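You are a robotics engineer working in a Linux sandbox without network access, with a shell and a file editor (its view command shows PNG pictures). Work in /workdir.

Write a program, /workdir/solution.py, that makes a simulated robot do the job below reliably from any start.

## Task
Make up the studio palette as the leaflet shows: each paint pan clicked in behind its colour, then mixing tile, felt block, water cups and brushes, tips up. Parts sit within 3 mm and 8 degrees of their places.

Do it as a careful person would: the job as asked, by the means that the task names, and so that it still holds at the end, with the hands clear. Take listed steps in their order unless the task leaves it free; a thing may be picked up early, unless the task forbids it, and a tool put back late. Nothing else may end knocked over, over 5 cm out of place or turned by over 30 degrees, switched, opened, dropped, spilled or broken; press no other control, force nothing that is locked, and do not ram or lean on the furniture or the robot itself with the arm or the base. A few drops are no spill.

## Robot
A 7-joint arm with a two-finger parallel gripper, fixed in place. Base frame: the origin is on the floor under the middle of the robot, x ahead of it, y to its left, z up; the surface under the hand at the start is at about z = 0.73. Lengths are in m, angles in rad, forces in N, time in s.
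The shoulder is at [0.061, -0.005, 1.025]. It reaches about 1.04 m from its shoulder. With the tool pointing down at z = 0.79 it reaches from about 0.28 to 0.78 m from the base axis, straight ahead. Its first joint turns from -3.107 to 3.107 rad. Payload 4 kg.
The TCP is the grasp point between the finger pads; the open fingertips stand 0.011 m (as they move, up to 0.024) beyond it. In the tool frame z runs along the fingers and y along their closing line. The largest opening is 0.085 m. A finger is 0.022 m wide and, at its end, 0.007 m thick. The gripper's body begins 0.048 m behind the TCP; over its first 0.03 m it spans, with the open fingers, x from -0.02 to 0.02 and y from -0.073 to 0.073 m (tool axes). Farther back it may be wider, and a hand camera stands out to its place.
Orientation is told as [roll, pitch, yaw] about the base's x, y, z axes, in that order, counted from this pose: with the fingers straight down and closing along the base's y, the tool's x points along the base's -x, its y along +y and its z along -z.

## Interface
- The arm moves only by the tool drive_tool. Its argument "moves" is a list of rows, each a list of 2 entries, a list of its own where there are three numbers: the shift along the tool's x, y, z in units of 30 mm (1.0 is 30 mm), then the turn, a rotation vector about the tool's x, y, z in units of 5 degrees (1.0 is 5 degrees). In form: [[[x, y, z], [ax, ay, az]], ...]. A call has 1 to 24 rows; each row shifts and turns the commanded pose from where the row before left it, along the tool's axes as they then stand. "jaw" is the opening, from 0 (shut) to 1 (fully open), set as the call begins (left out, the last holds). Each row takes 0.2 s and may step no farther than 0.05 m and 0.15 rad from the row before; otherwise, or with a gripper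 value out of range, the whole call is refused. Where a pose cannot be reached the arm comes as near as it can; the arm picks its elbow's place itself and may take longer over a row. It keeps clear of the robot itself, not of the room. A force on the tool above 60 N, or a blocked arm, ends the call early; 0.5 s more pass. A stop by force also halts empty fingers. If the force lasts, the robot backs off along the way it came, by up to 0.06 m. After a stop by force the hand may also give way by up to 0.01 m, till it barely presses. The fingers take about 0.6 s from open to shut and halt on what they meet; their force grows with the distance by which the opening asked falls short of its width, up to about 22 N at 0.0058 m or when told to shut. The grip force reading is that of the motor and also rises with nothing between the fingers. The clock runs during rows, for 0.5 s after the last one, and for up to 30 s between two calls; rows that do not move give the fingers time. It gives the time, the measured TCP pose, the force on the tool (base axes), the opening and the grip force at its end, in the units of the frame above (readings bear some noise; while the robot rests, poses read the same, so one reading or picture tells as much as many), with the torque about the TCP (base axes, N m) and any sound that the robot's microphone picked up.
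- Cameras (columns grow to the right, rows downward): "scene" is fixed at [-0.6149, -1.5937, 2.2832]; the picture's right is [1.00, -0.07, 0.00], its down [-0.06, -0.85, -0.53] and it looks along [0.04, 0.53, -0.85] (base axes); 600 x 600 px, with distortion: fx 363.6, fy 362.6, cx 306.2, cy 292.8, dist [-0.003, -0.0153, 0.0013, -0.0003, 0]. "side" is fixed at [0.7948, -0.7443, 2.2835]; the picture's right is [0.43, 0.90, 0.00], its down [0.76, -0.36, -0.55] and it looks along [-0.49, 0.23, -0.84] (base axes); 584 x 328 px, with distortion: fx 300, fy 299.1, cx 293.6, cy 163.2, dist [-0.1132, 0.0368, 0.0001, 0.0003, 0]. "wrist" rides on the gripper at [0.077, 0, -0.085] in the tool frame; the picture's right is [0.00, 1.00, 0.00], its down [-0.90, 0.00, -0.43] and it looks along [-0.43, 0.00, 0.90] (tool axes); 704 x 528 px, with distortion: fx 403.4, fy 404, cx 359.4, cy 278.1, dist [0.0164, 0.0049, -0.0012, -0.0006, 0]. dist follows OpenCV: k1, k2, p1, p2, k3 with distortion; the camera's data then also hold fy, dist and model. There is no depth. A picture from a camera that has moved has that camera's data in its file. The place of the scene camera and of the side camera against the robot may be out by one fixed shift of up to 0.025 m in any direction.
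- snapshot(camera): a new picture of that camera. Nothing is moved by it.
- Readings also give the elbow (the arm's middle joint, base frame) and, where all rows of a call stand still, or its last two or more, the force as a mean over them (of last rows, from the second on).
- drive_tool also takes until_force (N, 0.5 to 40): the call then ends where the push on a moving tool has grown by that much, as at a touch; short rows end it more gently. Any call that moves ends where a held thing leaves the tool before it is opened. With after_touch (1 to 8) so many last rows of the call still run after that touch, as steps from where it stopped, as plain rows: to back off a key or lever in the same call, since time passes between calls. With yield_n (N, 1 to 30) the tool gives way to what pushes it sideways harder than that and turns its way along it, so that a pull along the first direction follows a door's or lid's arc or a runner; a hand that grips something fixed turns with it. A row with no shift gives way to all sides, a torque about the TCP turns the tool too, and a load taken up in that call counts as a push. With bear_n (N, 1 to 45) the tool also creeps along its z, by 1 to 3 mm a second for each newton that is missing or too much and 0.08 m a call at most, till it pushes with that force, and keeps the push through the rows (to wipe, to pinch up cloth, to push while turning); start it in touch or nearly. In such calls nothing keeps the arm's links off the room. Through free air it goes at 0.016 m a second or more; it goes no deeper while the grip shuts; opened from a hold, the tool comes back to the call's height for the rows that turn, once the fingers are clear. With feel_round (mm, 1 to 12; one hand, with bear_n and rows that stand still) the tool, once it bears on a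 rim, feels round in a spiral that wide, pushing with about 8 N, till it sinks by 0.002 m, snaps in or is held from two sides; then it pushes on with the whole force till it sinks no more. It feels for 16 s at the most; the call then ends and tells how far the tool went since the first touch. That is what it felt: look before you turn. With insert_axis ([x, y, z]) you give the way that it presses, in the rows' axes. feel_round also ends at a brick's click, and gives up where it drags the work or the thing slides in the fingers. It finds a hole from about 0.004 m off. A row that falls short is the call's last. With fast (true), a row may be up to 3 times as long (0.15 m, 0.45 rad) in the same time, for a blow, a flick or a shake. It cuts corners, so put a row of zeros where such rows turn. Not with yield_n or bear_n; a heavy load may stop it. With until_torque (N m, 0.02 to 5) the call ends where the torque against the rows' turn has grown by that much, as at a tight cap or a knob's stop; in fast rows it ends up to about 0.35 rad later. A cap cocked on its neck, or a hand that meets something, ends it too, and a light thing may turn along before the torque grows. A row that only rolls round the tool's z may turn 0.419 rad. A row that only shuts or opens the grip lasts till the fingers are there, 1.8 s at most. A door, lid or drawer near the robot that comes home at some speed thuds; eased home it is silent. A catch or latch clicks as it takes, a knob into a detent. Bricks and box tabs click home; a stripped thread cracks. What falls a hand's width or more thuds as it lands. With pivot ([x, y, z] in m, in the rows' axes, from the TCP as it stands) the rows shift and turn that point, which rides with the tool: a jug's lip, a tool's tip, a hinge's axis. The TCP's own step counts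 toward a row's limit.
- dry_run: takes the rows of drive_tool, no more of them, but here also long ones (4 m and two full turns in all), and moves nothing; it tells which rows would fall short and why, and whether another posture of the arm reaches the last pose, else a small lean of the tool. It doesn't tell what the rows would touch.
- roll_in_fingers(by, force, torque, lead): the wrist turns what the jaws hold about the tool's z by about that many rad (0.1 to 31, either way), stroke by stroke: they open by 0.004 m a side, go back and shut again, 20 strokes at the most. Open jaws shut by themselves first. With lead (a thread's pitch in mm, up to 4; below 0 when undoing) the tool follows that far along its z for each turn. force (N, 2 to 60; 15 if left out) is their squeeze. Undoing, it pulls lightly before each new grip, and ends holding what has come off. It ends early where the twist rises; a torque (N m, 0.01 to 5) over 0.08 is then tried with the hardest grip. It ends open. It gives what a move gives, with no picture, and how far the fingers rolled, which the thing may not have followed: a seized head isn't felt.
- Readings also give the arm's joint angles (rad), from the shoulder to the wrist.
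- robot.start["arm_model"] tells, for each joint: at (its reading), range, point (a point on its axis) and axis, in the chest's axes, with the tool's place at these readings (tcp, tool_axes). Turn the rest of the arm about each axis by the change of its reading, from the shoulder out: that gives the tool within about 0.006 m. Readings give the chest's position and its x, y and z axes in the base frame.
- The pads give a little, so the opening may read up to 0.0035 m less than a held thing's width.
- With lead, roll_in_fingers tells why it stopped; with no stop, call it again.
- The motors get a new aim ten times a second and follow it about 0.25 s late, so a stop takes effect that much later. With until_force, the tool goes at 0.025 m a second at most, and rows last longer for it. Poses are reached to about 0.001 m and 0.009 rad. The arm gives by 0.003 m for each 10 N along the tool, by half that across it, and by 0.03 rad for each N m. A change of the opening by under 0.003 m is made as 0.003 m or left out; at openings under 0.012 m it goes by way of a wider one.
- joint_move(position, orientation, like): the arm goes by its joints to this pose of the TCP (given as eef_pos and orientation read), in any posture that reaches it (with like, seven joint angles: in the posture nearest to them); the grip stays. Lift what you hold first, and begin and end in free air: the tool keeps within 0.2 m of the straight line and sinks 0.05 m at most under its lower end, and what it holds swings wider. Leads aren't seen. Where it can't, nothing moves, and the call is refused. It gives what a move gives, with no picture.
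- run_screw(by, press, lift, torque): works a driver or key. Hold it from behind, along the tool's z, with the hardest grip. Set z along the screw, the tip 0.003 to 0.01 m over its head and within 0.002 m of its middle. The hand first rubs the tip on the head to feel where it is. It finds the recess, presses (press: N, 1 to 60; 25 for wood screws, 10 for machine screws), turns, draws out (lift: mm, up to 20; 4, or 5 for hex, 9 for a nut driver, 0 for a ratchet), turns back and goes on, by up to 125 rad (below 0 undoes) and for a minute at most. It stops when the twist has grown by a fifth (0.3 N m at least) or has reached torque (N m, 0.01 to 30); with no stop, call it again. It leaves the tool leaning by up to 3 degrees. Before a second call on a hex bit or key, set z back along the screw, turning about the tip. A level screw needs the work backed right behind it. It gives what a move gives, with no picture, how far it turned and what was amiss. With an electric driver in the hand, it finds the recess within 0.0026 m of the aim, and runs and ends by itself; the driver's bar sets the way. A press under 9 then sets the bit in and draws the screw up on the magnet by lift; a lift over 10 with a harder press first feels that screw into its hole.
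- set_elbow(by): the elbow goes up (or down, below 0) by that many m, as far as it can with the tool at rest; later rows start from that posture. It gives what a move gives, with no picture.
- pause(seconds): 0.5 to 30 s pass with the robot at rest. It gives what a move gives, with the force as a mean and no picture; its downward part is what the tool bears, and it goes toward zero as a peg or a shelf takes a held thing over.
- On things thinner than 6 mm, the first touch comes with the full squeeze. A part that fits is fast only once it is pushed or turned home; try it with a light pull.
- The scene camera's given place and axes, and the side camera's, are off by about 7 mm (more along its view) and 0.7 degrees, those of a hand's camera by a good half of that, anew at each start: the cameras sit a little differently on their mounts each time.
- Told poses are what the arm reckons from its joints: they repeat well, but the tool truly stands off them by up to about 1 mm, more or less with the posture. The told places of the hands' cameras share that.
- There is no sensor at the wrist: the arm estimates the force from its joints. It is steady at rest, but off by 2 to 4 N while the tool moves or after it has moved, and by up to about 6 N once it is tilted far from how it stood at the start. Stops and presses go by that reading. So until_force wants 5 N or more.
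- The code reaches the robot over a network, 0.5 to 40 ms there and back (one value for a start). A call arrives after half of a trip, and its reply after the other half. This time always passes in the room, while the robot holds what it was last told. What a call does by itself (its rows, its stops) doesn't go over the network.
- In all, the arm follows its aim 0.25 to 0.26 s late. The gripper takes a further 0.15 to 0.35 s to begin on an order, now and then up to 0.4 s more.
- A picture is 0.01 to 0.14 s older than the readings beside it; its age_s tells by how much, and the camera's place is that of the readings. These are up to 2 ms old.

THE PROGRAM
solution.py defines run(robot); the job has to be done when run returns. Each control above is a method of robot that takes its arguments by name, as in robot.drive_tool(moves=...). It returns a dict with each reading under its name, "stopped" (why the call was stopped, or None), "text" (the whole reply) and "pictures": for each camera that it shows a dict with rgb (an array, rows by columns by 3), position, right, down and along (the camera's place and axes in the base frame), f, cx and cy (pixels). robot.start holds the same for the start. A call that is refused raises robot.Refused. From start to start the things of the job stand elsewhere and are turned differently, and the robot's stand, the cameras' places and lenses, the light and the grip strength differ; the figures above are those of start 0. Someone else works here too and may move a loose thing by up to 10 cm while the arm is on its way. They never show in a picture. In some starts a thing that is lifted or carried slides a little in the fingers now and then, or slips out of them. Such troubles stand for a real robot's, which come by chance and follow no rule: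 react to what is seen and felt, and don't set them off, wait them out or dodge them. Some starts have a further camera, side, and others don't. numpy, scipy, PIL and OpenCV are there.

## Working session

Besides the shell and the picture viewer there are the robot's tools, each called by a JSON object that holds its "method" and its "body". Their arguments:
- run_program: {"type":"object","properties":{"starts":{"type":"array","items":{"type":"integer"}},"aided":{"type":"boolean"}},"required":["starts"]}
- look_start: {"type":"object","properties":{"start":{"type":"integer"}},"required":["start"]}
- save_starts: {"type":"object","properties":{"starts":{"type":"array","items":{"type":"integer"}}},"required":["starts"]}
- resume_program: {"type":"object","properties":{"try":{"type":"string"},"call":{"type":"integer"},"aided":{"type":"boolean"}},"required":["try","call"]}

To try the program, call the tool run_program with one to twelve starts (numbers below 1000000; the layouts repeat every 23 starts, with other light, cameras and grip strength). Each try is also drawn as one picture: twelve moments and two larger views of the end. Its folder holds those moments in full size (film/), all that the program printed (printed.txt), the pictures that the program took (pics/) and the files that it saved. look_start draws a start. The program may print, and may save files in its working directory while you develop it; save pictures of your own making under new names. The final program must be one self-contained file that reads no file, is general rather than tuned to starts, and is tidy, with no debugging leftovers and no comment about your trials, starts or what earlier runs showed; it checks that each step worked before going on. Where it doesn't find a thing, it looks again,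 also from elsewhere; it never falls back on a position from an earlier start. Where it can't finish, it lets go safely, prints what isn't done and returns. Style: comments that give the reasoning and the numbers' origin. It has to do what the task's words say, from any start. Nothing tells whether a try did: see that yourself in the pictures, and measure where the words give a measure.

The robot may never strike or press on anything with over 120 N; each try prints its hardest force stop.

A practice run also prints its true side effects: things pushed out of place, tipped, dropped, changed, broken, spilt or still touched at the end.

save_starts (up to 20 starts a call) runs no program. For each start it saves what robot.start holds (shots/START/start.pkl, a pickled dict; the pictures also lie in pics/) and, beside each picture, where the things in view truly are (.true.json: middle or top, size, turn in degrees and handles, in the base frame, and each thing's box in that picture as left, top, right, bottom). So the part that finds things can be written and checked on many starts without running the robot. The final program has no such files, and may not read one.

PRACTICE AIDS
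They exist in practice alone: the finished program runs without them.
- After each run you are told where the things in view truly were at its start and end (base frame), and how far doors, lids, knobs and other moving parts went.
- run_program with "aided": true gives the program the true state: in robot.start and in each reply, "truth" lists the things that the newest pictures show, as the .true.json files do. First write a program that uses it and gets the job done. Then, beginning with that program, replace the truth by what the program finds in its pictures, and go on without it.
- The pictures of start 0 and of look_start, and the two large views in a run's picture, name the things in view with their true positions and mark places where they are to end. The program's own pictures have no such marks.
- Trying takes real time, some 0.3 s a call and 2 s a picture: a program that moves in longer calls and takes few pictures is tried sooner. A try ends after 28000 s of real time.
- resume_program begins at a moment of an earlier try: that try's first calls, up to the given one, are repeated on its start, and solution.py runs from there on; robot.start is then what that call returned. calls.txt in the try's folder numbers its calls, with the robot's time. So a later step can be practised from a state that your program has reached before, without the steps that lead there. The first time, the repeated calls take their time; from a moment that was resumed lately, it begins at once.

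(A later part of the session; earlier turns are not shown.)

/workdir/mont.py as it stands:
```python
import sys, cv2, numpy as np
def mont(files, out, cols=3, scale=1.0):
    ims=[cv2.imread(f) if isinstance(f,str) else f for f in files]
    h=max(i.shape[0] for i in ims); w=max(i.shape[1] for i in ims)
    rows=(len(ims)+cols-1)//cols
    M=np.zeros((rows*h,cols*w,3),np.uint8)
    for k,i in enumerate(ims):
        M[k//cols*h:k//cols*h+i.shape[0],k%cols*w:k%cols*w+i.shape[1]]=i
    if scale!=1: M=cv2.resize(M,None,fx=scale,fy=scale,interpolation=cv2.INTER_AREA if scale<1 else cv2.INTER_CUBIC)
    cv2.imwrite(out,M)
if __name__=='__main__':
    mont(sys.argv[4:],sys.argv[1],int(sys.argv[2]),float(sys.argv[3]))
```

{"method": "run_program", "body": {"starts": [0], "aided": true}}

```text
start 0: the program ran to its end; ended at 125 s after 134 calls; force stops 0; side effects: none; picture: runs/006_start0/film.png
truly, at the start (base frame, m): studio palette middle [0.566, 0.063, 0.751], turned -93.0 degrees; water cup middle [0.666, -0.184, 0.757], turned -23.0 degrees; mop brush middle [0.709, -0.196, 0.805], turned -95.0 degrees; water cup middle [0.64, -0.265, 0.757], turned -95.0 degrees; mop brush middle [0.703, -0.266, 0.805], turned -95.0 degrees; mixing tile middle [0.583, -0.221, 0.746], turned -95.0 degrees; felt blotting block middle [0.511, -0.195, 0.749], turned -20.0 degrees; yellow paint pan middle [0.644, 0.36, 0.742], turned -90.0 degrees; orange paint pan middle [0.528, 0.304, 0.742], turned -90.0 degrees; red paint pan middle [0.702, 0.416, 0.742], turned -90.0 degrees; pink paint pan middle [0.586, 0.36, 0.742], turned -90.0 degrees; purple paint pan middle [0.702, 0.304, 0.742], turned -90.0 degrees; blue paint pan middle [0.528,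 0.416, 0.742], turned -90.0 degrees; teal paint pan middle [0.586, 0.304, 0.742], turned -90.0 degrees; green paint pan middle [0.702, 0.36, 0.742], turned -90.0 degrees; brown paint pan middle [0.528, 0.36, 0.742], turned -90.0 degrees
truly, at the end (base frame, m): studio palette middle [0.566, 0.063, 0.751], turned -93.0 degrees; water cup middle [0.666, -0.184, 0.757], turned -23.0 degrees; mop brush middle [0.709, -0.196, 0.805], turned -95.0 degrees; water cup middle [0.567, -0.053, 0.763], turned -79.0 degrees; mop brush middle [0.622, -0.074, 0.817], turned -95.0 degrees; mixing tile middle [0.63, 0.146, 0.752], turned -92.0 degrees; felt blotting block middle [0.625, 0.043, 0.755], turned -93.0 degrees; yellow paint pan middle [0.644, 0.36, 0.742], turned -90.0 degrees; orange paint pan middle [0.578, 0.153, 0.753], turned -92.0 degrees; red paint pan middle [0.576, 0.118, 0.753], turned -92.0 degrees; pink paint pan middle [0.586, 0.36, 0.742], turned -90.0 degrees; purple paint pan middle [0.702, 0.304, 0.742], turned -90.0 degrees; blue paint pan middle [0.528, 0.416, 0.742], turned -90.0 degrees; teal paint pan middle [0.586, 0.304, 0.742], turned -90.0 degrees; green paint pan middle [0.702, 0.36, 0.742], turned -90.0 degrees; brown paint pan middle [0.528, 0.36, 0.742], turned -90.0 degrees
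 0.1 None [-0.45, 0.651, -0.599, 1.442, 0.386, 1.166, 2.885] []
go [ 0.703 -0.266  0.93 ] err [-0.1 -0.5  0.5] [2. 5. 0.] adj [-0.  -0.1  0.1 -0.1  0.1 -0.1]  107.8 [-1.3, 2.1, 0.5] [-0.98, 1.91, 0.27] 0.0324 0.0 None [-0.663, 0.742, -0.466, 1.37, 0.518, 0.607, 2.824] []
go [ 0.703 -0.266  0.86 ] err [ 0.5 -0.2  0.2] [1. 2. 0.] adj [ 0.1 -0.   0.  -0.   0.   0.1]  108.9 [-0.2, 1.4, 0.3] None 0.0324 0.0 None [-0.609, 0.817, -0.36, 1.452, 0.555, 0.428, 2.768] []
go [ 0.703 -0.266  0.83 ] err [ 0.5 -0.3 -0.6] [1. 2. 0.] adj [ 0.1 -0.  -0.1  0.1  0.1  0.1]  110.1 [-0.8, 0.9, 0.0] None 0.0324 0.1 None [-0.586, 0.859, -0.318, 1.471, 0.581, 0.36, 2.733] []
go [ 0.703 -0.266  0.83 ] err [ 0.4 -0.3 -0.5] [1. 2. 0.] adj [ 0.1 -0.  -0.1  0.1  0.1  0. ]  111.4 [-0.7, 0.8, 0.4] None 0.0115 21.8 None [-0.586, 0.859, -0.318, 1.471, 0.581, 0.36, 2.733] []
go [ 0.703 -0.266  0.93 ] err [-0.3  0.2 -0.1] [1. 3. 0.] adj [-0.   0.  -0.   0.   0.1 -0. ]  113.1 [0.0, 0.8, -0.5] None 0.0115 21.8 None [-0.661, 0.738, -0.463, 1.377, 0.518, 0.6, 2.822] []
go [ 0.6228 -0.0745  0.93  ] err [-0.1  0.7  0.2] [1. 2. 0.] adj [-0.   0.1  0.  -0.   0.1 -0. ]  115.0 [-0.7, 0.5, 0.7] None 0.0115 21.5 None [-0.209, 0.459, -0.216, 1.834, 0.632, 0.428, 2.307] []
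go [ 0.6228 -0.0745  0.872 ] err [-0.2  0.1  0. ] [1. 2. 0.] adj [-0.   0.   0.   0.   0.1  0. ]  116.3 [-0.5, 1.2, 1.0] None 0.0115 21.6 None [-0.089, 0.552, -0.049, 1.906, 0.759, 0.25, 2.147] []
go [ 0.6228 -0.0745  0.867 ] err [-0.2 -0.5 -0.1] [1. 3. 0.] adj [-0.  -0.1 -0.   0.   0.2  0.1]  117.4 [-0.7, 2.3, 1.0] None 0.0115 21.6 None [-0.079, 0.56, -0.031, 1.909, 0.77, 0.234, 2.135] []
go [ 0.6228 -0.0745  0.827 ] err [ 0.9  0.1 14.5] [1. 3. 0.] adj [ 0.9  0.1 14.5  0.   0.2  0. ] stopped in row 12: the force on the tool changed b 120.3 [-1.6, 1.4, 1.4] None 0.0115 21.6 None [-0.007, 0.611, 0.068, 1.929, 0.81, 0.147, 2.066] []
foot at 0.7495
go [ 0.6237 -0.0744  0.8415] err [ 0.  -0.1 -0.1] [1. 3. 0.] adj [ 0.  -0.1 -0.   0.   0.2  0. ]  121.5 [-1.5, 0.9, 0.7] None 0.0184 0.0 None [-0.007, 0.611, 0.068, 1.929, 0.81, 0.147, 2.066] []
go [ 0.6237 -0.0745  0.93  ] err [ 0.   0.3 -0.2] [ 3.  3. -1.] adj [ 0.   0.1 -0.1  0.1  0.1 -0. ]  123.2 [-1.1, 1.7, 0.8] None 0.0184 0.0 None [-0.232, 0.464, -0.248, 1.831, 0.661, 0.436, 2.285] []
go [0.56 0.06 0.95] err [ 0.  -0.5  0.5] [-2. -2.  2.] adj [-0.  -0.1  0.1  0.1 -0.   0.1]  125.2 [-0.6, -0.6, 0.3] [-0.59, -0.86, 0.48] 0.0852 0.1 None [-0.236, 0.614, -0.599, 1.433, 0.358, 1.203, 2.737] []
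```

```bash
cd /workdir; cat $(ls -d runs/* | tail -1)/printed.txt | sed 's/  */ /g'
```

```text
== red
go [0.5257 0.2499 0.9996] err [ 0.1 -0.2 0. ] [0. 0. 0.] adj [ 0.1 -0.1 0. 0. 0. 0. ] 1.3 [0.1, -0.2, 0.2] [0.17, -0.1, 0.13] 0.0852 0.1 None [0.237, 0.604, -0.464, 1.234, 0.262, 1.361, 2.457] []
go [0.697 0.416 0.81 ] err [ 0.2 -0.7 0.4] [ 4. -0. -2.] adj [ 0.3 -0.3 0.2 0.6 -0.3 -1.6] 3.8 [-0.1, 0.8, -1.1] [-0.51, 0.48, -0.51] 0.0316 0.0 None [0.559, 1.203, -0.309, 0.62, 0.485, 1.155, 2.337] []
go [0.697 0.416 0.7975] err [-0.2 -0.2 0.3] [ 4. -0. -4.] adj [-0. -0. 0.1 0.8 0.3 -0.9] 4.7 [-0.4, 1.4, 0.4] None 0.0316 0.1 None [0.559, 1.215, -0.305, 0.634, 0.489, 1.131, 2.328] []
go [0.697 0.416 0.7675] err [-0.9 1. -0.2] [-6. 2. 5.] adj [-0.3 0.3 -0.1 -0.3 0.4 1.4] 5.9 [-0.3, 0.6, 0.6] None 0.0316 0.1 None [0.564, 1.255, -0.297, 0.642, 0.497, 1.089, 2.321] []
go [0.697 0.416 0.7675] err [ 0.3 -0.3 0.1] [-6. 2. 5.] adj [ 0. -0.1 -0. -0.8 -0.3 0.7] 7.1 [-0.1, 0.4, 1.0] None 0.0199 21.6 None [0.562, 1.255, -0.298, 0.641, 0.497, 1.091, 2.323] []
go [0.697 0.416 0.81 ] err [ 0.1 0.1 -0.5] [ 2. 2. -3.] adj [ 0. 0. -0.1 0.2 0.4 -0.5] 8.3 [0.1, 0.3, -0.9] None 0.0199 21.4 None [0.56, 1.206, -0.309, 0.616, 0.485, 1.157, 2.337] []
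go [0.5716 0.1181 0.81 ] err [-0.5 -0.3 0.2] [-3. 2. 5.] adj [-0.1 -0. 0.1 -0.3 0.2 0. ] 10.8 [-0.6, 0.7, -0.7] None 0.0199 21.4 None [0.089, 0.681, -0.272, 1.82, 0.579, 0.478, 2.323] []
go [0.5716 0.1181 0.7915] err [ 0.2 -0.6 0. ] [-2. 2. -2.] adj [ 0. -0.1 0. -0.2 0.1 0.1] 11.7 [-0.6, 0.0, 0.8] None 0.0199 21.8 None [0.113, 0.714, -0.237, 1.831, 0.604, 0.429, 2.286] []
go [0.5716 0.1181 0.7865] err [ 0.2 0.4 -0.5] [-3. 2. -2.] adj [ 0. 0.1 -0.1 0.1 0.1 -0.1] 12.8 [-0.7, -0.5, 0.3] None 0.0199 21.9 None [0.122, 0.724, -0.229, 1.833, 0.611, 0.417, 2.278] []
go [0.5716 0.1181 0.7685] err [ 0.5 0.3 13.9] [-2. 2. -2.] adj [ 0.5 0.3 13.9 -0.1 0.1 -0.1] stopped in row 4: the force on the tool changed by 14.2 [0.2, 0.2, 0.9] None 0.0199 21.4 None [0.124, 0.731, -0.223, 1.833, 0.618, 0.408, 2.271] []
foot at 0.7489
go [0.5721 0.1184 0.7812] err [-0.3 -0.4 0.9] [-2. -0. -1.] adj [-0.2 -0.2 0.5 -0.1 -0. -0.1] 15.3 [-0.1, 0.9, 3.0] [-0.41, 1.17, 2.73] 0.0199 21.5 None [0.126, 0.73, -0.22, 1.836, 0.62, 0.403, 2.269] []
foot at 0.7486
go [0.5719 0.1182 0.7805] err [-0.1 -0.2 -0.2] [-2. 2. -2.] adj [-0.1 -0.1 -0.1 -0.1 0.1 -0.1] 16.4 [-0.8, -0.6, 1.0] [-0.64, -0.22, 0.79] 0.0199 21.7 None [0.126, 0.735, -0.22, 1.836, 0.621, 0.401, 2.267] []
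foot at 0.7468
go [0.5719 0.1181 0.7792] err [ 0.2 -0. -0.1] [-2. 2. -1.] adj [ 0.1 -0. -0. -0.1 0.1 -0.1] 17.5 [-0.3, 0.3, 0.6] [-0.32, 0.15, 0.69] 0.0199 21.9 None [0.127, 0.737, -0.216, 1.836, 0.623, 0.398, 2.265] []
foot at 0.7456
go [0.5719 0.1181 0.778 ] err [0.2 0.1 0.7] [-2. -0. -2.] adj [ 0. 0. 0.1 -0.1 -0. -0.1] 18.6 [-0.6, 0.0, 3.3] [-0.49, 0.15, 3.08] 0.0199 21.7 None [0.129, 0.737, -0.216, 1.836, 0.623, 0.396, 2.264] []
foot at 0.7452
go [0.572 0.1181 0.7769] err [0.1 0.1 1.8] [-2. -0. -2.] adj [ 0. 0. 0.3 -0.1 -0. -0.1] 19.7 [-0.8, -0.1, 5.4] [-0.97, -0.03, 5.29] 0.0199 21.7 None [0.131, 0.737, -0.215, 1.838, 0.625, 0.396, 2.264] []
foot at 0.7452
go [0.572 0.1181 0.776 ] err [0.1 0.1 2.6] [-2. -0. -2.] adj [ 0. 0. 0.4 -0.1 -0. -0.1] 20.8 [-2.1, -0.5, 9.0] [-2.11, -0.34, 8.53] 0.0199 21.8 None [0.131, 0.737, -0.213, 1.838, 0.625, 0.394, 2.26] []
foot at 0.7451
go [0.572 0.1182 0.7764] err [-0.3 -0.3 -0.5] [-2. 3. -2.] adj [-0. -0. -0.1 -0.1 0.2 -0.1] 22.6 [-1.8, -0.5, 4.3] None 0.026 0.0 None [0.129, 0.744, -0.215, 1.836, 0.627, 0.391, 2.262] []
go [0.572 0.1181 0.81 ] err [-0.2 0.1 -1.4] [-2. 2. -1.] adj [-0. 0. -0.2 -0.1 0.1 -0.1] 23.7 [-0.6, 1.5, -1.7] None 0.026 0.0 None [0.086, 0.686, -0.279, 1.819, 0.593, 0.478, 2.304] []
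== orange
go [0.572 0.1181 0.81 ] err [-0.1 -0. -1.1] [-2. 2. -1.] adj [-0. -0. -0.1 -0.1 0.1 -0.1] 24.4 [-0.4, 1.4, -1.6] None 0.026 0.1 None [0.086, 0.684, -0.279, 1.819, 0.593, 0.478, 2.304] []
go [0.528 0.304 0.81 ] err [-0.1 -0.1 -1. ] [0. 0. 1.] adj [-0. -0. -0.2 -0.4 -0.1 0.1] 26.3 [0.5, -1.4, 0.2] [0.43, -1.01, 0.03] 0.0319 0.1 None [0.346, 0.876, -0.426, 1.389, 0.396, 0.962, 2.281] []
go [0.528 0.304 0.7955] err [ 0.2 0. -0.9] [0. 0. 1.] adj [ 0. 0. -0.1 -0.3 -0.1 -0. ] 27.3 [-0.8, -0.9, 1.9] None 0.0319 0.1 None [0.347, 0.895, -0.419, 1.4, 0.405, 0.932, 2.274] []
go [0.528 0.304 0.7655] err [-0.2 -0.3 -0.3] [0. 0. 1.] adj [-0. -0. -0. -0.1 -0. 0.1] 28.2 [0.4, -0.5, 0.9] None 0.0319 0.0 None [0.354, 0.941, -0.403, 1.417, 0.426, 0.871, 2.258] []
go [0.528 0.304 0.7655] err [-0.1 -0.3 -0.2] [0. 0. 1.] adj [-0. -0. -0. -0.1 -0. 0.1] 29.5 [0.8, -0.5, 0.4] None 0.0199 21.7 None [0.354, 0.941, -0.403, 1.415, 0.426, 0.873, 2.258] []
go [0.528 0.304 0.81 ] err [ 0.7 -0.3 -0.1] [2. 0. 1.] adj [ 0.1 -0. -0. 0.1 0. -0.1] 30.6 [-0.8, -0.5, -0.8] None 0.0199 21.8 None [0.339, 0.876, -0.435, 1.388, 0.403, 0.965, 2.278] []
go [0.5782 0.1528 0.81 ] err [-0.3 -0.4 -0.3] [ 2. -0. 0.] adj [-0. -0. -0. 0.2 -0. -0.1] 32.1 [-0.7, -0.6, 0.3] None 0.0199 21.6 None [0.04, 0.841, -0.433, 1.468, 0.401, 0.92, 2.506] []
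go [0.5782 0.1528 0.7895] err [-0.3 -0. -0.6] [ 2. -0. 0.] adj [-0. -0. -0.1 0.2 0. -0. ] 33.2 [0.6, -1.1, 0.1] None 0.0199 21.3 None [0.045, 0.874, -0.421, 1.48, 0.417, 0.878, 2.494] []
go [0.5782 0.1528 0.7845] err [ 0.4 -0. -0.2] [2. 2. 0.] adj [ 0. -0. -0. 0.1 0.1 0. ] 34.3 [-0.6, 0.1, 1.0] None 0.0199 21.8 None [0.047, 0.881, -0.419, 1.478, 0.421, 0.871, 2.492] []
go [0.5782 0.1528 0.7665] err [ 0.7 -0.3 14.2] [2. 2. 0.] adj [ 0.7 -0.3 14.2 0.1 0.1 0. ] stopped in row 4: the force on the tool changed by 35.6 [0.4, -0.8, 1.0] None 0.0199 21.8 None [0.047, 0.888, -0.417, 1.48, 0.424, 0.864, 2.491] []
foot at 0.7492
go [0.5789 0.1525 0.7795] err [-0.1 0.1 1.1] [ 2. -0. 0.] adj [-0.1 0.1 0.6 0.1 -0. 0. ] 36.7 [0.0, -0.4, 3.2] [-0.22, -0.48, 2.97] 0.0199 22.0 None [0.049, 0.888, -0.417, 1.482, 0.424, 0.862, 2.489] []
foot at 0.7491
go [0.5788 0.1526 0.7789] err [-0. 0. 1.7] [0. 0. 0.] adj [-0. 0. 0.6 0. 0. 0. ] 37.9 [-0.9, -0.4, 4.9] [-0.75, -0.49, 4.96] 0.0199 21.6 None [0.049, 0.887, -0.415, 1.482, 0.426, 0.862, 2.487] []
foot at 0.7491
go [0.5788 0.1526 0.7782] err [-0.1 0.1 2.4] [-0. -2. 0.] adj [-0. 0. 0.6 -0. -0.1 0. ] 39.0 [-1.3, -0.5, 6.4] [-1.38, -0.65, 6.72] 0.0199 22.3 None [0.051, 0.887, -0.415, 1.482, 0.426, 0.862, 2.487] []
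foot at 0.7491
go [0.5788 0.1526 0.7776] err [-0.1 0.1 2.9] [-0. -3. -1.] adj [-0. 0. 0.6 -0. -0.2 -0. ] 40.1 [-2.9, -1.1, 10.2] [-2.65, -1.09, 10.05] 0.0199 22.0 None [0.051, 0.887, -0.415, 1.484, 0.428, 0.859, 2.485] []
foot at 0.749
go [0.5788 0.1526 0.777 ] err [-0.2 0.1 3.4] [-0. -3. -1.] adj [-0. 0. 0.6 -0. -0.2 -0. ] 41.2 [-3.3, -1.1, 12.0] [-3.38, -1.34, 12.03] 0.0199 21.9 None [0.051, 0.887, -0.415, 1.485, 0.428, 0.857, 2.484] []
foot at 0.7489
go [0.5787 0.1526 0.7764] err [-0.2 0.2 3.9] [-0. -5. -1.] adj [-0. 0. 0.6 -0. -0.3 -0. ] 42.3 [-4.0, -1.5, 13.8] [-4.04, -1.57, 13.74] 0.0199 21.7 None [0.051, 0.887, -0.415, 1.487, 0.428, 0.855, 2.484] []
foot at 0.7488
go [0.5787 0.1527 0.777 ] err [-0.1 1.2 -2.2] [-0. -5. 1.] adj [-0. 0.2 -0.3 -0. -0.3 0.1] 44.0 [0.8, 1.1, 2.9] None 0.0256 0.0 None [0.054, 0.895, -0.412, 1.489, 0.433, 0.845, 2.478] []
go [0.5787 0.1528 0.81 ] err [-0.7 -0.6 -3.2] [0. 4. 1.] adj [-0.1 -0.1 -0.4 0.1 0.2 0.1] 45.2 [1.1, -0.4, -0.3] None 0.026 0.0 None [0.037, 0.85, -0.44, 1.463, 0.41, 0.923, 2.501] []
== tile
go [0.5786 0.1527 0.9 ] err [ 0.1 -0.2 -2.2] [2. 2. 1.] adj [ 0. -0. -0.2 0.2 0.1 0.1] 46.4 [0.0, -1.1, 0.1] None 0.026 0.0 None [0.01, 0.735, -0.497, 1.367, 0.358, 1.133, 2.545] []
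go [ 0.583 -0.221 0.9 ] err [ 0.5 -0.8 -3.5] [2. 3. 4.] adj [ 0.2 -0.3 -1.2 2.5 0.2 0.5] 50.0 [-0.4, -0.3, 0.7] [-0.31, 0.33, 0.42] 0.0499 0.2 None [-0.449, 0.744, -0.089, 1.255, 0.066, 1.15, 1.843] []
go [ 0.583 -0.221 0.798] err [-0.1 0.6 -2. ] [0. 5. 4.] adj [ 0. 0.1 -0.5 1. 0.3 0.1] 51.3 [0.4, -0.6, 0.8] None 0.0499 0.1 None [-0.435, 0.867, -0.063, 1.363, 0.061, 0.918, 1.843] []
go [ 0.583 -0.221 0.768] err [-0.1 -0.2 -1.5] [0. 5. 4.] adj [-0. 0. -0.3 0.6 0.3 0.1] 52.2 [-0.5, -0.9, 1.4] None 0.0499 0.1 None [-0.436, 0.913, -0.063, 1.375, 0.068, 0.859, 1.84] []
go [ 0.583 -0.221 0.768] err [ 0.1 -0.1 -1.1] [ 2. -2. -5.] adj [-0. 0. -0.2 0.4 -0.1 -0.1] 54.0 [1.6, 0.1, 3.1] None 0.0379 21.8 None [-0.438, 0.909, -0.063, 1.382, 0.065, 0.852, 1.834] []
go [ 0.583 -0.221 0.9 ] err [-0.5 0.5 -1.1] [ 2. -2. -5.] adj [-0.1 0. -0.2 0.3 -0.2 -0.3] 56.0 [0.4, -0.8, -1.4] None 0.0379 21.8 None [-0.449, 0.735, -0.087, 1.264, 0.063, 1.145, 1.836] []
go [0.63 0.1454 0.9 ] err [ 0.3 -0.5 -2.8] [-2. 2. 3.] adj [ 0.1 0. -0.5 -0.9 0.5 -0.1] 58.5 [-0.1, -1.0, -1.4] None 0.0379 21.6 None [0.199, 0.787, -0.098, 1.164, 0.077, 1.196, 1.229] []
go [0.63 0.1454 0.788 ] err [-0.3 0.3 -1.5] [0. 0. 3.] adj [-0.1 0. -0.2 -0.4 0.2 0.2] 60.4 [-0.6, -1.4, -1.6] None 0.0379 22.3 None [0.213, 0.92, -0.07, 1.283, 0.068, 0.942, 1.234] []
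go [0.63 0.1454 0.783 ] err [ 0.1 0.2 -1.4] [0. 0. 3.] adj [ 0. 0. -0.2 -0.3 0.1 0.1] 61.5 [-0.4, -0.5, -0.1] None 0.0379 22.0 None [0.211, 0.927, -0.07, 1.283, 0.068, 0.935, 1.232] []
go [0.63 0.1454 0.765 ] err [-0.5 0.3 8.2] [-2. 0. 3.] adj [-0.5 0.3 8.2 -0.1 0. 0.1] stopped in row 5: the force on the tool changed by 63.1 [-0.6, 0.3, 1.8] None 0.0379 21.9 None [0.213, 0.939, -0.07, 1.286, 0.072, 0.918, 1.229] []
foot at 0.7432
go [0.6295 0.1457 0.7732] err [-0. 0. 0.] [-2. 0. 3.] adj [-0. 0. 0. -0.1 0. 0.1] 64.4 [-0.4, 0.2, 1.6] None 0.0444 0.0 None [0.213, 0.939, -0.068, 1.286, 0.072, 0.918, 1.229] []
go [0.6295 0.1457 0.9 ] err [ 0.6 -0.2 0.1] [0. 0. 3.] adj [ 0.2 -0.1 0. 0. 0.1 0.1] 66.5 [-1.0, 0.0, 0.7] None 0.0444 0.1 None [0.204, 0.784, -0.091, 1.161, 0.068, 1.201, 1.234] []
== felt
go [0.6297 0.1456 0.9 ] err [ 0.4 -0.1 -0.3] [-2. -0. 3.] adj [ 0.1 -0. -0.1 -0.1 0.1 0.1] 67.3 [-0.9, -0.2, 0.6] [-0.88, -0.13, 0.73] 0.0444 0.0 None [0.204, 0.784, -0.089, 1.161, 0.068, 1.201, 1.234] []
go [ 0.511 -0.195 0.88 ] err [0. 0. 0.8] [ 1. -4. -1.] adj [-0. 0. 0.3 -0.4 -0.1 -0. ] 70.2 [-0.4, -0.1, -0.2] [0.28, 0.02, 0.09] 0.0444 0.0 None [-0.679, 0.641, -0.428, 1.588, 0.302, 0.976, 2.946] []
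go [ 0.511 -0.195 0.8 ] err [-0.1 0.2 -0.6] [-1. -2. -1.] adj [-0. 0. -0.2 0.2 -0.2 -0.1] 71.5 [0.9, -1.0, 1.3] None 0.0444 0.1 None [-0.688, 0.778, -0.447, 1.665, 0.436, 0.798, 2.834] []
go [ 0.511 -0.195 0.77 ] err [-0.2 -0.2 -0.4] [ 1. -3. -1.] adj [-0. -0. -0.1 0.1 -0.1 -0.1] 72.5 [0.1, 0.1, 1.0] None 0.0444 0.0 None [-0.674, 0.829, -0.422, 1.679, 0.468, 0.733, 2.812] []
go [ 0.511 -0.195 0.77 ] err [-0.3 -0.2 -0.2] [-1. -2. -1.] adj [-0. -0. -0. -0. -0.1 -0.1] 74.1 [0.2, 0.4, 1.0] None 0.0319 22.0 None [-0.674, 0.829, -0.422, 1.681, 0.468, 0.733, 2.81] []
go [ 0.511 -0.195 0.88 ] err [-0.9 0.4 0.1] [ 1. -3. -3.] adj [-0.2 0.1 0. -0. -0.3 -0.3] 75.8 [0.4, -0.4, -1.5] None 0.0319 21.8 None [-0.735, 0.66, -0.525, 1.588, 0.375, 0.993, 2.885] []
go [0.6252 0.0426 0.88 ] err [ 0.3 -1.1 -1. ] [-2. 4. 2.] adj [ 0.1 -0.1 -0.2 -0.2 0.4 -0.1] 78.3 [-0.2, -0.4, -0.4] None 0.0319 21.9 None [-0.01, 0.763, -0.157, 1.283, 0.122, 1.108, 1.37] []
go [0.6252 0.0426 0.79 ] err [-0.4 -0.3 -0.3] [ 0. 0. -3.] adj [-0. -0. -0. -0.1 0.1 -0.1] 80.0 [0.1, -0.7, 0.4] None 0.0319 21.6 None [-0.005, 0.878, -0.145, 1.375, 0.143, 0.899, 1.344] []
go [0.6252 0.0426 0.785 ] err [-0. -0.4 -0.1] [ 0. 0. -3.] adj [ 0. -0. -0. -0. 0. -0.1] 81.2 [-0.7, 0.3, 1.0] None 0.0319 21.7 None [-0.005, 0.887, -0.145, 1.377, 0.145, 0.888, 1.344] []
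go [0.6252 0.0426 0.767 ] err [ 0.5 -0.1 12.4] [ 2. -3. -2.] adj [ 0.5 -0.1 12.4 0.1 -0.1 -0.1] stopped in row 4: the force on the tool changed by 82.6 [-0.8, 0.0, 0.3] None 0.0319 22.0 None [-0.007, 0.894, -0.145, 1.381, 0.147, 0.874, 1.344] []
foot at 0.7474
go [0.6257 0.0425 0.7794] err [ 0.1 -0. 0.1] [ 2. -3. -2.] adj [ 0.1 -0. 0.1 0.1 -0.1 -0.1] 83.9 [0.0, 0.0, 0.6] None 0.0379 0.0 None [-0.007, 0.894, -0.145, 1.381, 0.147, 0.874, 1.344] []
go [0.6258 0.0425 0.88 ] err [-0.5 -0.2 0.3] [ 2. -3. -2.] adj [-0.2 -0.1 0.1 0.1 -0.2 -0.1] 85.8 [0.6, -0.7, -0.4] None 0.0379 0.0 None [-0.019, 0.757, -0.171, 1.292, 0.131, 1.1, 1.358] []
== cup
go [0.6256 0.0424 0.9 ] err [-0.2 0.1 0.4] [ 2. -3. -2.] adj [-0.1 0. 0.1 0.1 -0.2 -0.1] 86.6 [0.3, 0.2, -0.9] None 0.0379 0.0 None [-0.021, 0.737, -0.175, 1.265, 0.127, 1.147, 1.36] []
go [ 0.64 -0.265 0.9 ] err [ 0. -0.3 0.6] [-1. -2. -5.] adj [-0. -0.1 0.2 -0.3 -0.1 -0.2] 89.5 [0.4, 0.9, 0.8] [0.48, 0.53, 0.74] 0.052 0.1 None [-0.604, 0.955, -0.471, 0.888, 0.387, 1.368, 3.023] []
go [ 0.64 -0.265 0.81 ] err [ 0.1 -0.5 0.4] [-1. -2. -5.] adj [-0. -0.1 0.1 -0.2 -0.1 -0.1] 90.8 [0.6, -1.2, 0.3] None 0.052 0.1 None [-0.611, 1.044, -0.449, 1.004, 0.419, 1.173, 2.988] []
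go [ 0.64 -0.265 0.78 ] err [-0.4 -0.3 0.3] [-1. -2. -7.] adj [-0.1 -0.1 0.1 -0.1 -0.1 -0.4] 92.0 [0.7, -0.6, 1.7] None 0.052 0.2 None [-0.611, 1.08, -0.44, 1.026, 0.431, 1.115, 2.979] []
go [ 0.64 -0.265 0.78 ] err [-0.5 -0.5 0.5] [-1. -2. 0.] adj [-0.1 -0.1 0.1 -0.2 -0. -0.1] 93.6 [-0.4, -1.2, 1.5] None 0.0391 21.5 None [-0.611, 1.08, -0.442, 1.028, 0.433, 1.115, 2.985] []
go [ 0.64 -0.265 0.9 ] err [0. 0.3 0.4] [-1. -2. 2.] adj [ 0. 0. 0.1 -0.1 -0.1 0.1] 95.3 [-0.8, -1.5, -1.5] None 0.0391 21.8 None [-0.604, 0.956, -0.476, 0.887, 0.393, 1.37, 3.026] []
go [ 0.5668 -0.0519 0.9 ] err [-0.5 -0.7 0.2] [-7. -2. -3.] adj [-0.1 -0.1 0. -0.1 -0.1 0.1] 97.0 [0.1, 0.3, 0.1] None 0.0391 22.0 None [-0.431, 0.677, -0.56, 1.492, 0.394, 1.082, 2.876] []
go [ 0.5668 -0.0519 0.8 ] err [ 0.4 -0.2 -0.7] [-4. -2. -3.] adj [ 0.1 -0. -0.1 -0.3 -0.2 -0.2] 99.0 [0.1, 0.2, 0.0] None 0.0391 21.7 None [-0.398, 0.822, -0.496, 1.592, 0.487, 0.852, 2.801] []
go [ 0.5668 -0.0519 0.795 ] err [ 0.6 -0.3 -0.2] [-4. -2. -5.] adj [ 0.1 -0. -0. -0.2 -0.2 -0.3] 100.1 [-0.3, -1.3, 0.6] None 0.0391 20.9 None [-0.394, 0.829, -0.492, 1.595, 0.492, 0.843, 2.798] []
go [ 0.5668 -0.0519 0.777 ] err [-0.5 -0.2 10.6] [-4. 0. -5.] adj [-0.5 -0.2 10.6 -0.2 0. -0.2] stopped in row 5: the force on the tool changed by 101.5 [0.5, 0.1, 1.4] None 0.0391 22.1 None [-0.393, 0.84, -0.487, 1.602, 0.499, 0.827, 2.791] []
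foot at 0.7455999999999999
go [ 0.5663 -0.0521 0.7876] err [0.1 0.1 0.2] [-4. 0. -5.] adj [ 0.1 0.1 0.1 -0.2 0. -0.2] 102.7 [0.4, 0.3, 1.8] None 0.0464 0.0 None [-0.393, 0.84, -0.487, 1.602, 0.499, 0.827, 2.791] []
go [ 0.5664 -0.052 0.9 ] err [ 0.8 -0.3 0.4] [-4. -2. -5.] adj [ 0.3 -0.1 0.1 -0.1 0.1 -0.2] 104.6 [-0.8, -0.1, -1.1] None 0.0464 0.0 None [-0.443, 0.684, -0.581, 1.487, 0.407, 1.091, 2.868] []
== brush
go [ 0.5666 -0.0521 0.93 ] err [0.6 0.2 0.4] [-4. -2. -5.] adj [ 0.1 0.1 0.1 -0.2 0. -0.2] 105.5 [-0.7, -1.0, 0.1] None 0.0464 0.1 None [-0.45, 0.651, -0.599, 1.442, 0.386, 1.166, 2.885] []
go [ 0.703 -0.266 0.93 ] err [-0.1 -0.5 0.5] [2. 5. 0.] adj [-0. -0.1 0.1 -0.1 0.1 -0.1] 107.8 [-1.3, 2.1, 0.5] [-0.98, 1.91, 0.27] 0.0324 0.0 None [-0.663, 0.742, -0.466, 1.37, 0.518, 0.607, 2.824] []
go [ 0.703 -0.266 0.86 ] err [ 0.5 -0.2 0.2] [1. 2. 0.] adj [ 0.1 -0. 0. -0. 0. 0.1] 108.9 [-0.2, 1.4, 0.3] None 0.0324 0.0 None [-0.609, 0.817, -0.36, 1.452, 0.555, 0.428, 2.768] []
go [ 0.703 -0.266 0.83 ] err [ 0.5 -0.3 -0.6] [1. 2. 0.] adj [ 0.1 -0. -0.1 0.1 0.1 0.1] 110.1 [-0.8, 0.9, 0.0] None 0.0324 0.1 None [-0.586, 0.859, -0.318, 1.471, 0.581, 0.36, 2.733] []
go [ 0.703 -0.266 0.83 ] err [ 0.4 -0.3 -0.5] [1. 2. 0.] adj [ 0.1 -0. -0.1 0.1 0.1 0. ] 111.4 [-0.7, 0.8, 0.4] None 0.0115 21.8 None [-0.586, 0.859, -0.318, 1.471, 0.581, 0.36, 2.733] []
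go [ 0.703 -0.266 0.93 ] err [-0.3 0.2 -0.1] [1. 3. 0.] adj [-0. 0. -0. 0. 0.1 -0. ] 113.1 [0.0, 0.8, -0.5] None 0.0115 21.8 None [-0.661, 0.738, -0.463, 1.377, 0.518, 0.6, 2.822] []
go [ 0.6228 -0.0745 0.93 ] err [-0.1 0.7 0.2] [1. 2. 0.] adj [-0. 0.1 0. -0. 0.1 -0. ] 115.0 [-0.7, 0.5, 0.7] None 0.0115 21.5 None [-0.209, 0.459, -0.216, 1.834, 0.632, 0.428, 2.307] []
go [ 0.6228 -0.0745 0.872 ] err [-0.2 0.1 0. ] [1. 2. 0.] adj [-0. 0. 0. 0. 0.1 0. ] 116.3 [-0.5, 1.2, 1.0] None 0.0115 21.6 None [-0.089, 0.552, -0.049, 1.906, 0.759, 0.25, 2.147] []
go [ 0.6228 -0.0745 0.867 ] err [-0.2 -0.5 -0.1] [1. 3. 0.] adj [-0. -0.1 -0. 0. 0.2 0.1] 117.4 [-0.7, 2.3, 1.0] None 0.0115 21.6 None [-0.079, 0.56, -0.031, 1.909, 0.77, 0.234, 2.135] []
go [ 0.6228 -0.0745 0.827 ] err [ 0.9 0.1 14.5] [1. 3. 0.] adj [ 0.9 0.1 14.5 0. 0.2 0. ] stopped in row 12: the force on the tool changed b 120.3 [-1.6, 1.4, 1.4] None 0.0115 21.6 None [-0.007, 0.611, 0.068, 1.929, 0.81, 0.147, 2.066] []
foot at 0.7495
go [ 0.6237 -0.0744 0.8415] err [ 0. -0.1 -0.1] [1. 3. 0.] adj [ 0. -0.1 -0. 0. 0.2 0. ] 121.5 [-1.5, 0.9, 0.7] None 0.0184 0.0 None [-0.007, 0.611, 0.068, 1.929, 0.81, 0.147, 2.066] []
go [ 0.6237 -0.0745 0.93 ] err [ 0. 0.3 -0.2] [ 3. 3. -1.] adj [ 0. 0.1 -0.1 0.1 0.1 -0. ] 123.2 [-1.1, 1.7, 0.8] None 0.0184 0.0 None [-0.232, 0.464, -0.248, 1.831, 0.661, 0.436, 2.285] []
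go [0.56 0.06 0.95] err [ 0. -0.5 0.5] [-2. -2. 2.] adj [-0. -0.1 0.1 0.1 -0. 0.1] 125.2 [-0.6, -0.6, 0.3] [-0.59, -0.86, 0.48] 0.0852 0.1 None [-0.236, 0.614, -0.599, 1.433, 0.358, 1.203, 2.737] []
```

```bash
cd /workdir; python3 - <<'E'
import pickle,cv2,numpy as np
from mont import mont
L=pickle.load(open('runs/006_start0/log.pkl','rb'))
D={l['tag']:l['pictures']['wrist']['rgb'][:,:,::-1] for l in L}
mont([D[n+' '+k] for n in ('tile','felt','cup','brush') for k in ('near','hover','left')],'v/a.png',3,0.9)
E
```

```text
(no output)
```

View /workdir/v/a.png

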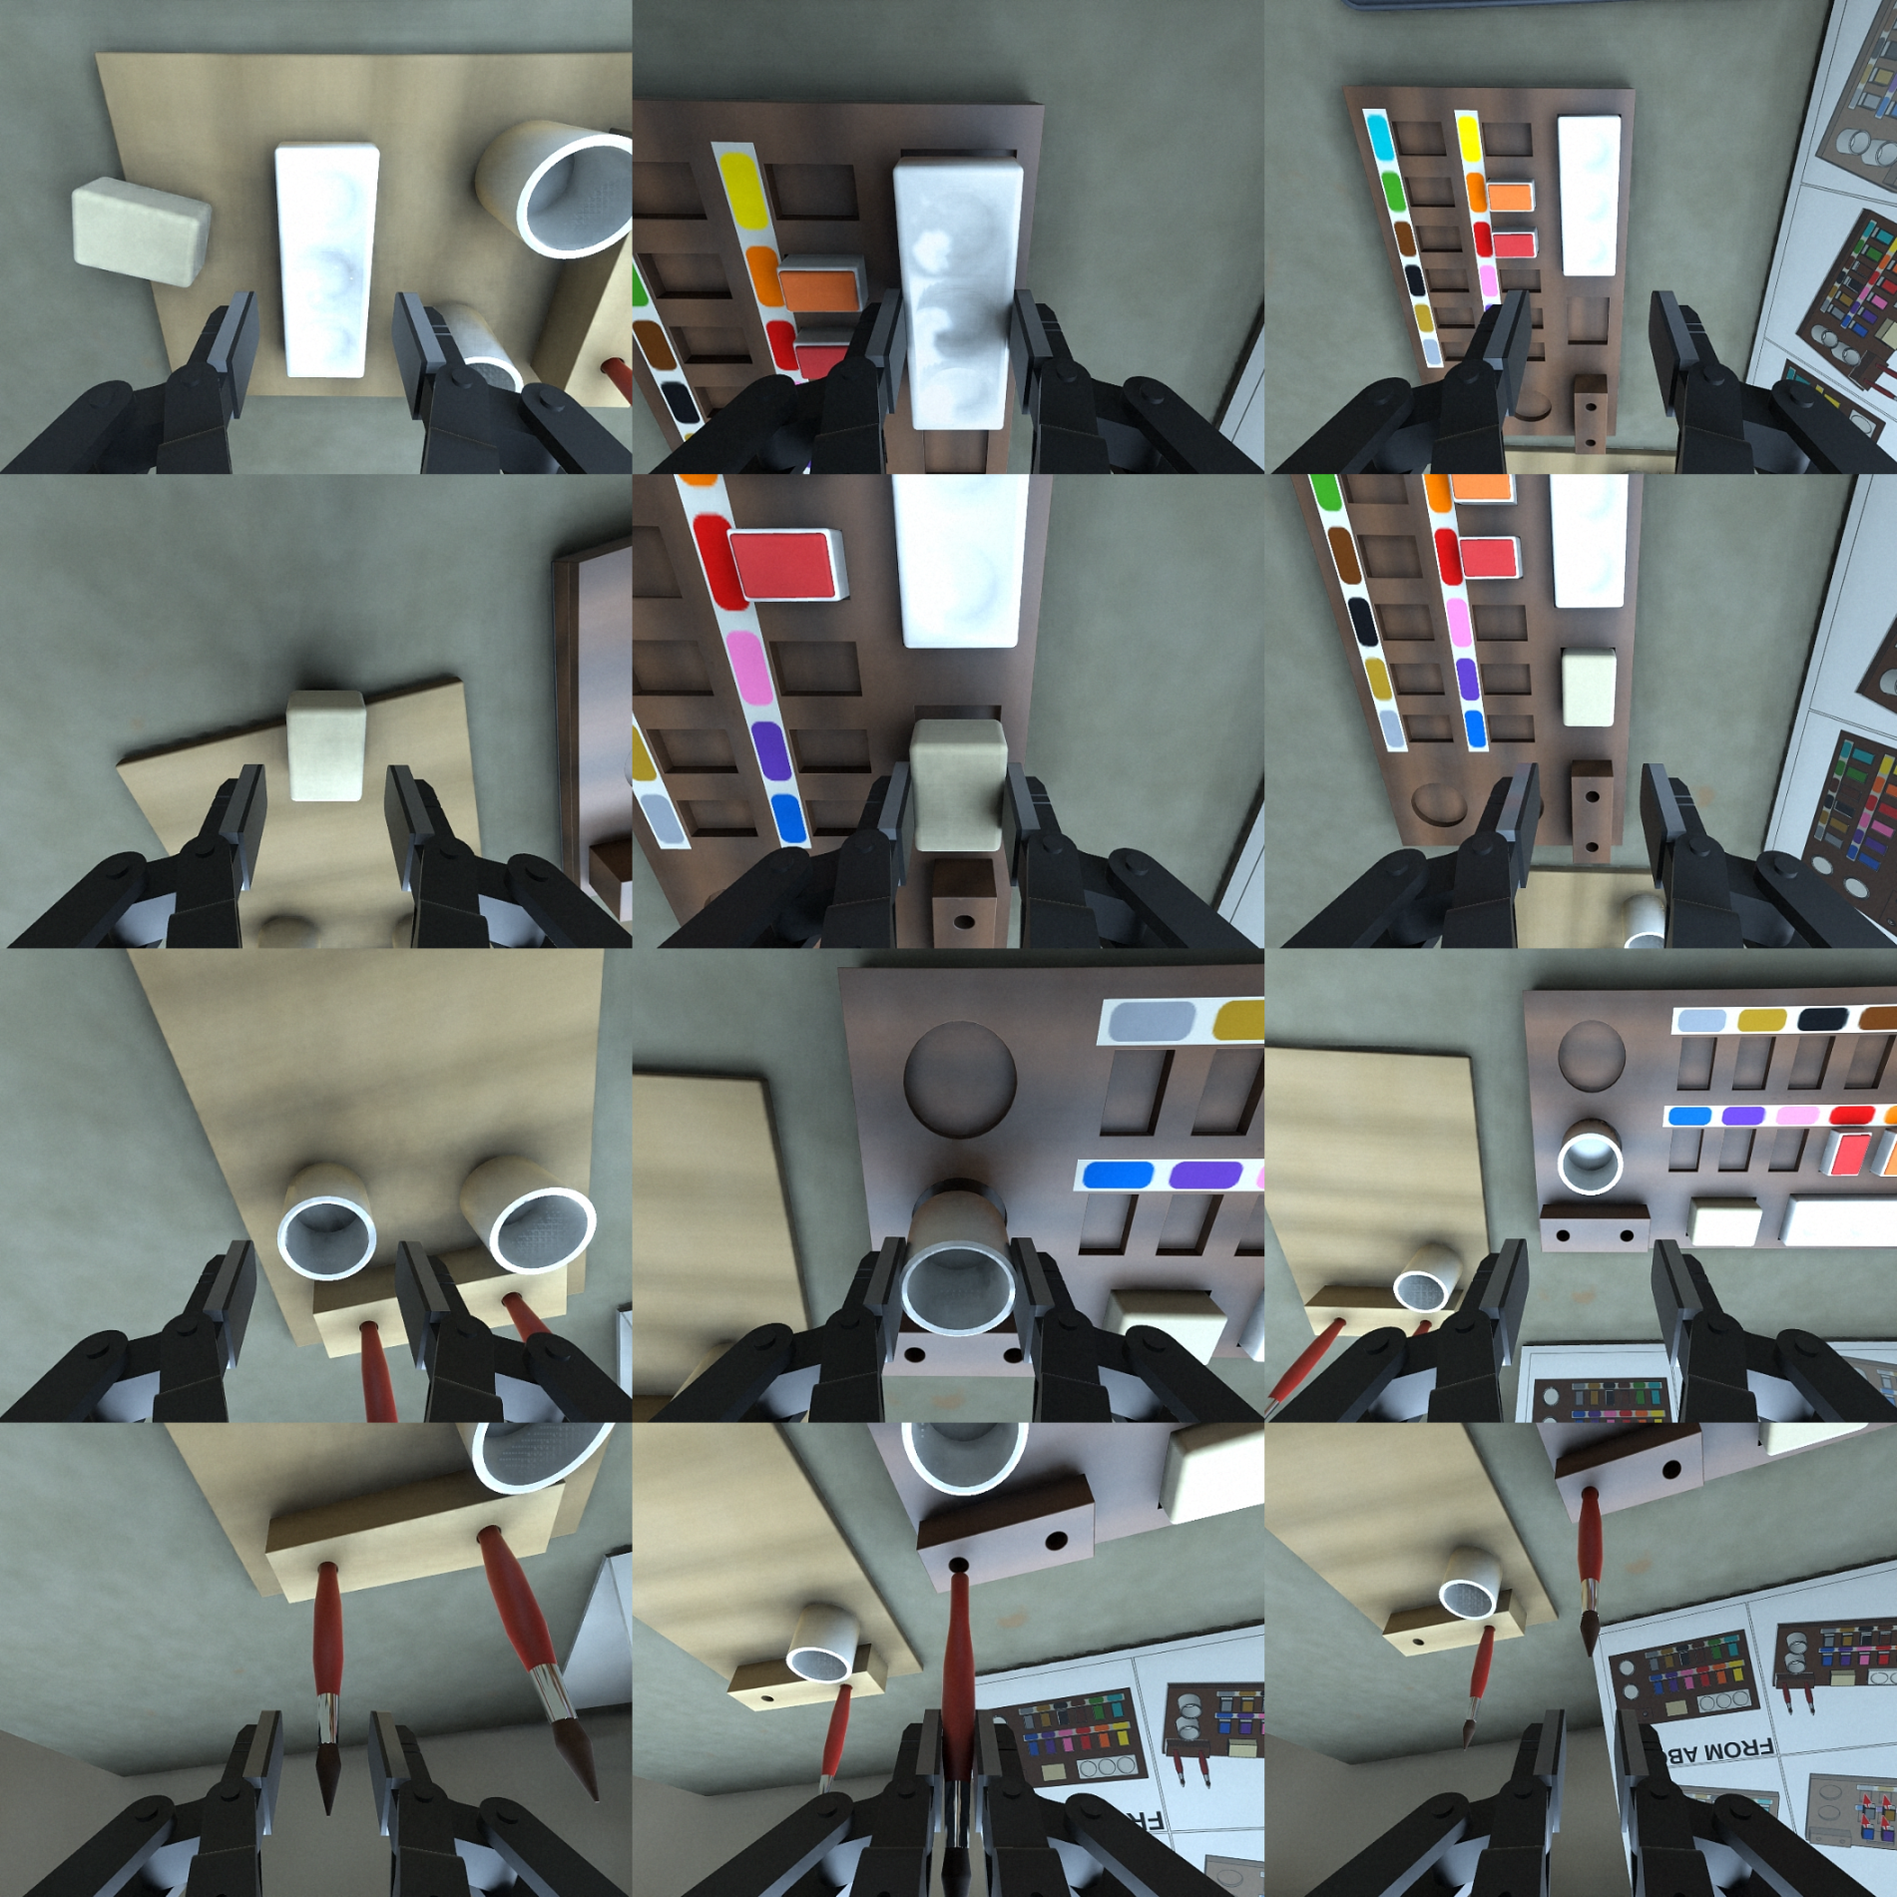

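View /workdir/runs/006_start0/film.png

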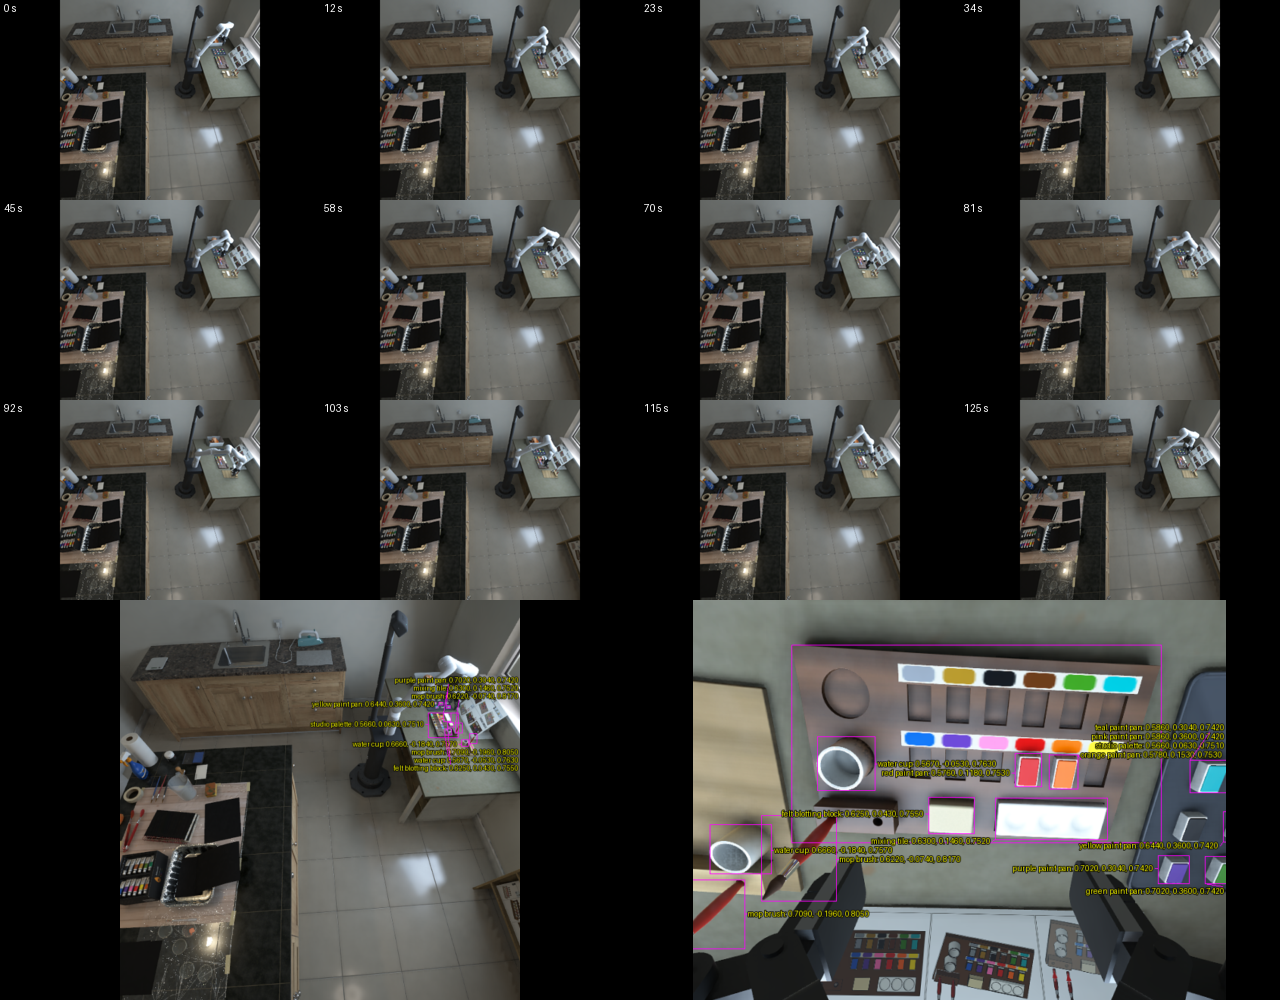

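```bash
cd /workdir; python3 - <<'E'
import pickle,cv2,numpy as np
from mont import mont
L=pickle.load(open('runs/006_start0/log.pkl','rb'))
D={l['tag']:l['pictures']['wrist']['rgb'][:,:,::-1] for l in L}
def z(t,u,v,h=60): return cv2.resize(D[t][v-h:v+h,u-h:u+h],(600,600),interpolation=cv2.INTER_CUBIC)
mont([z('orange near',364,305),z('orange hover',364,340),z('felt hover',60,95,90) if 0 else z('felt hover',170,100,75),z('red hover',364,330),z('cup hover',364,340,105),z('brush hover',364,190,60)],'v/a.png',3)
E
```

```text
(no output)
```

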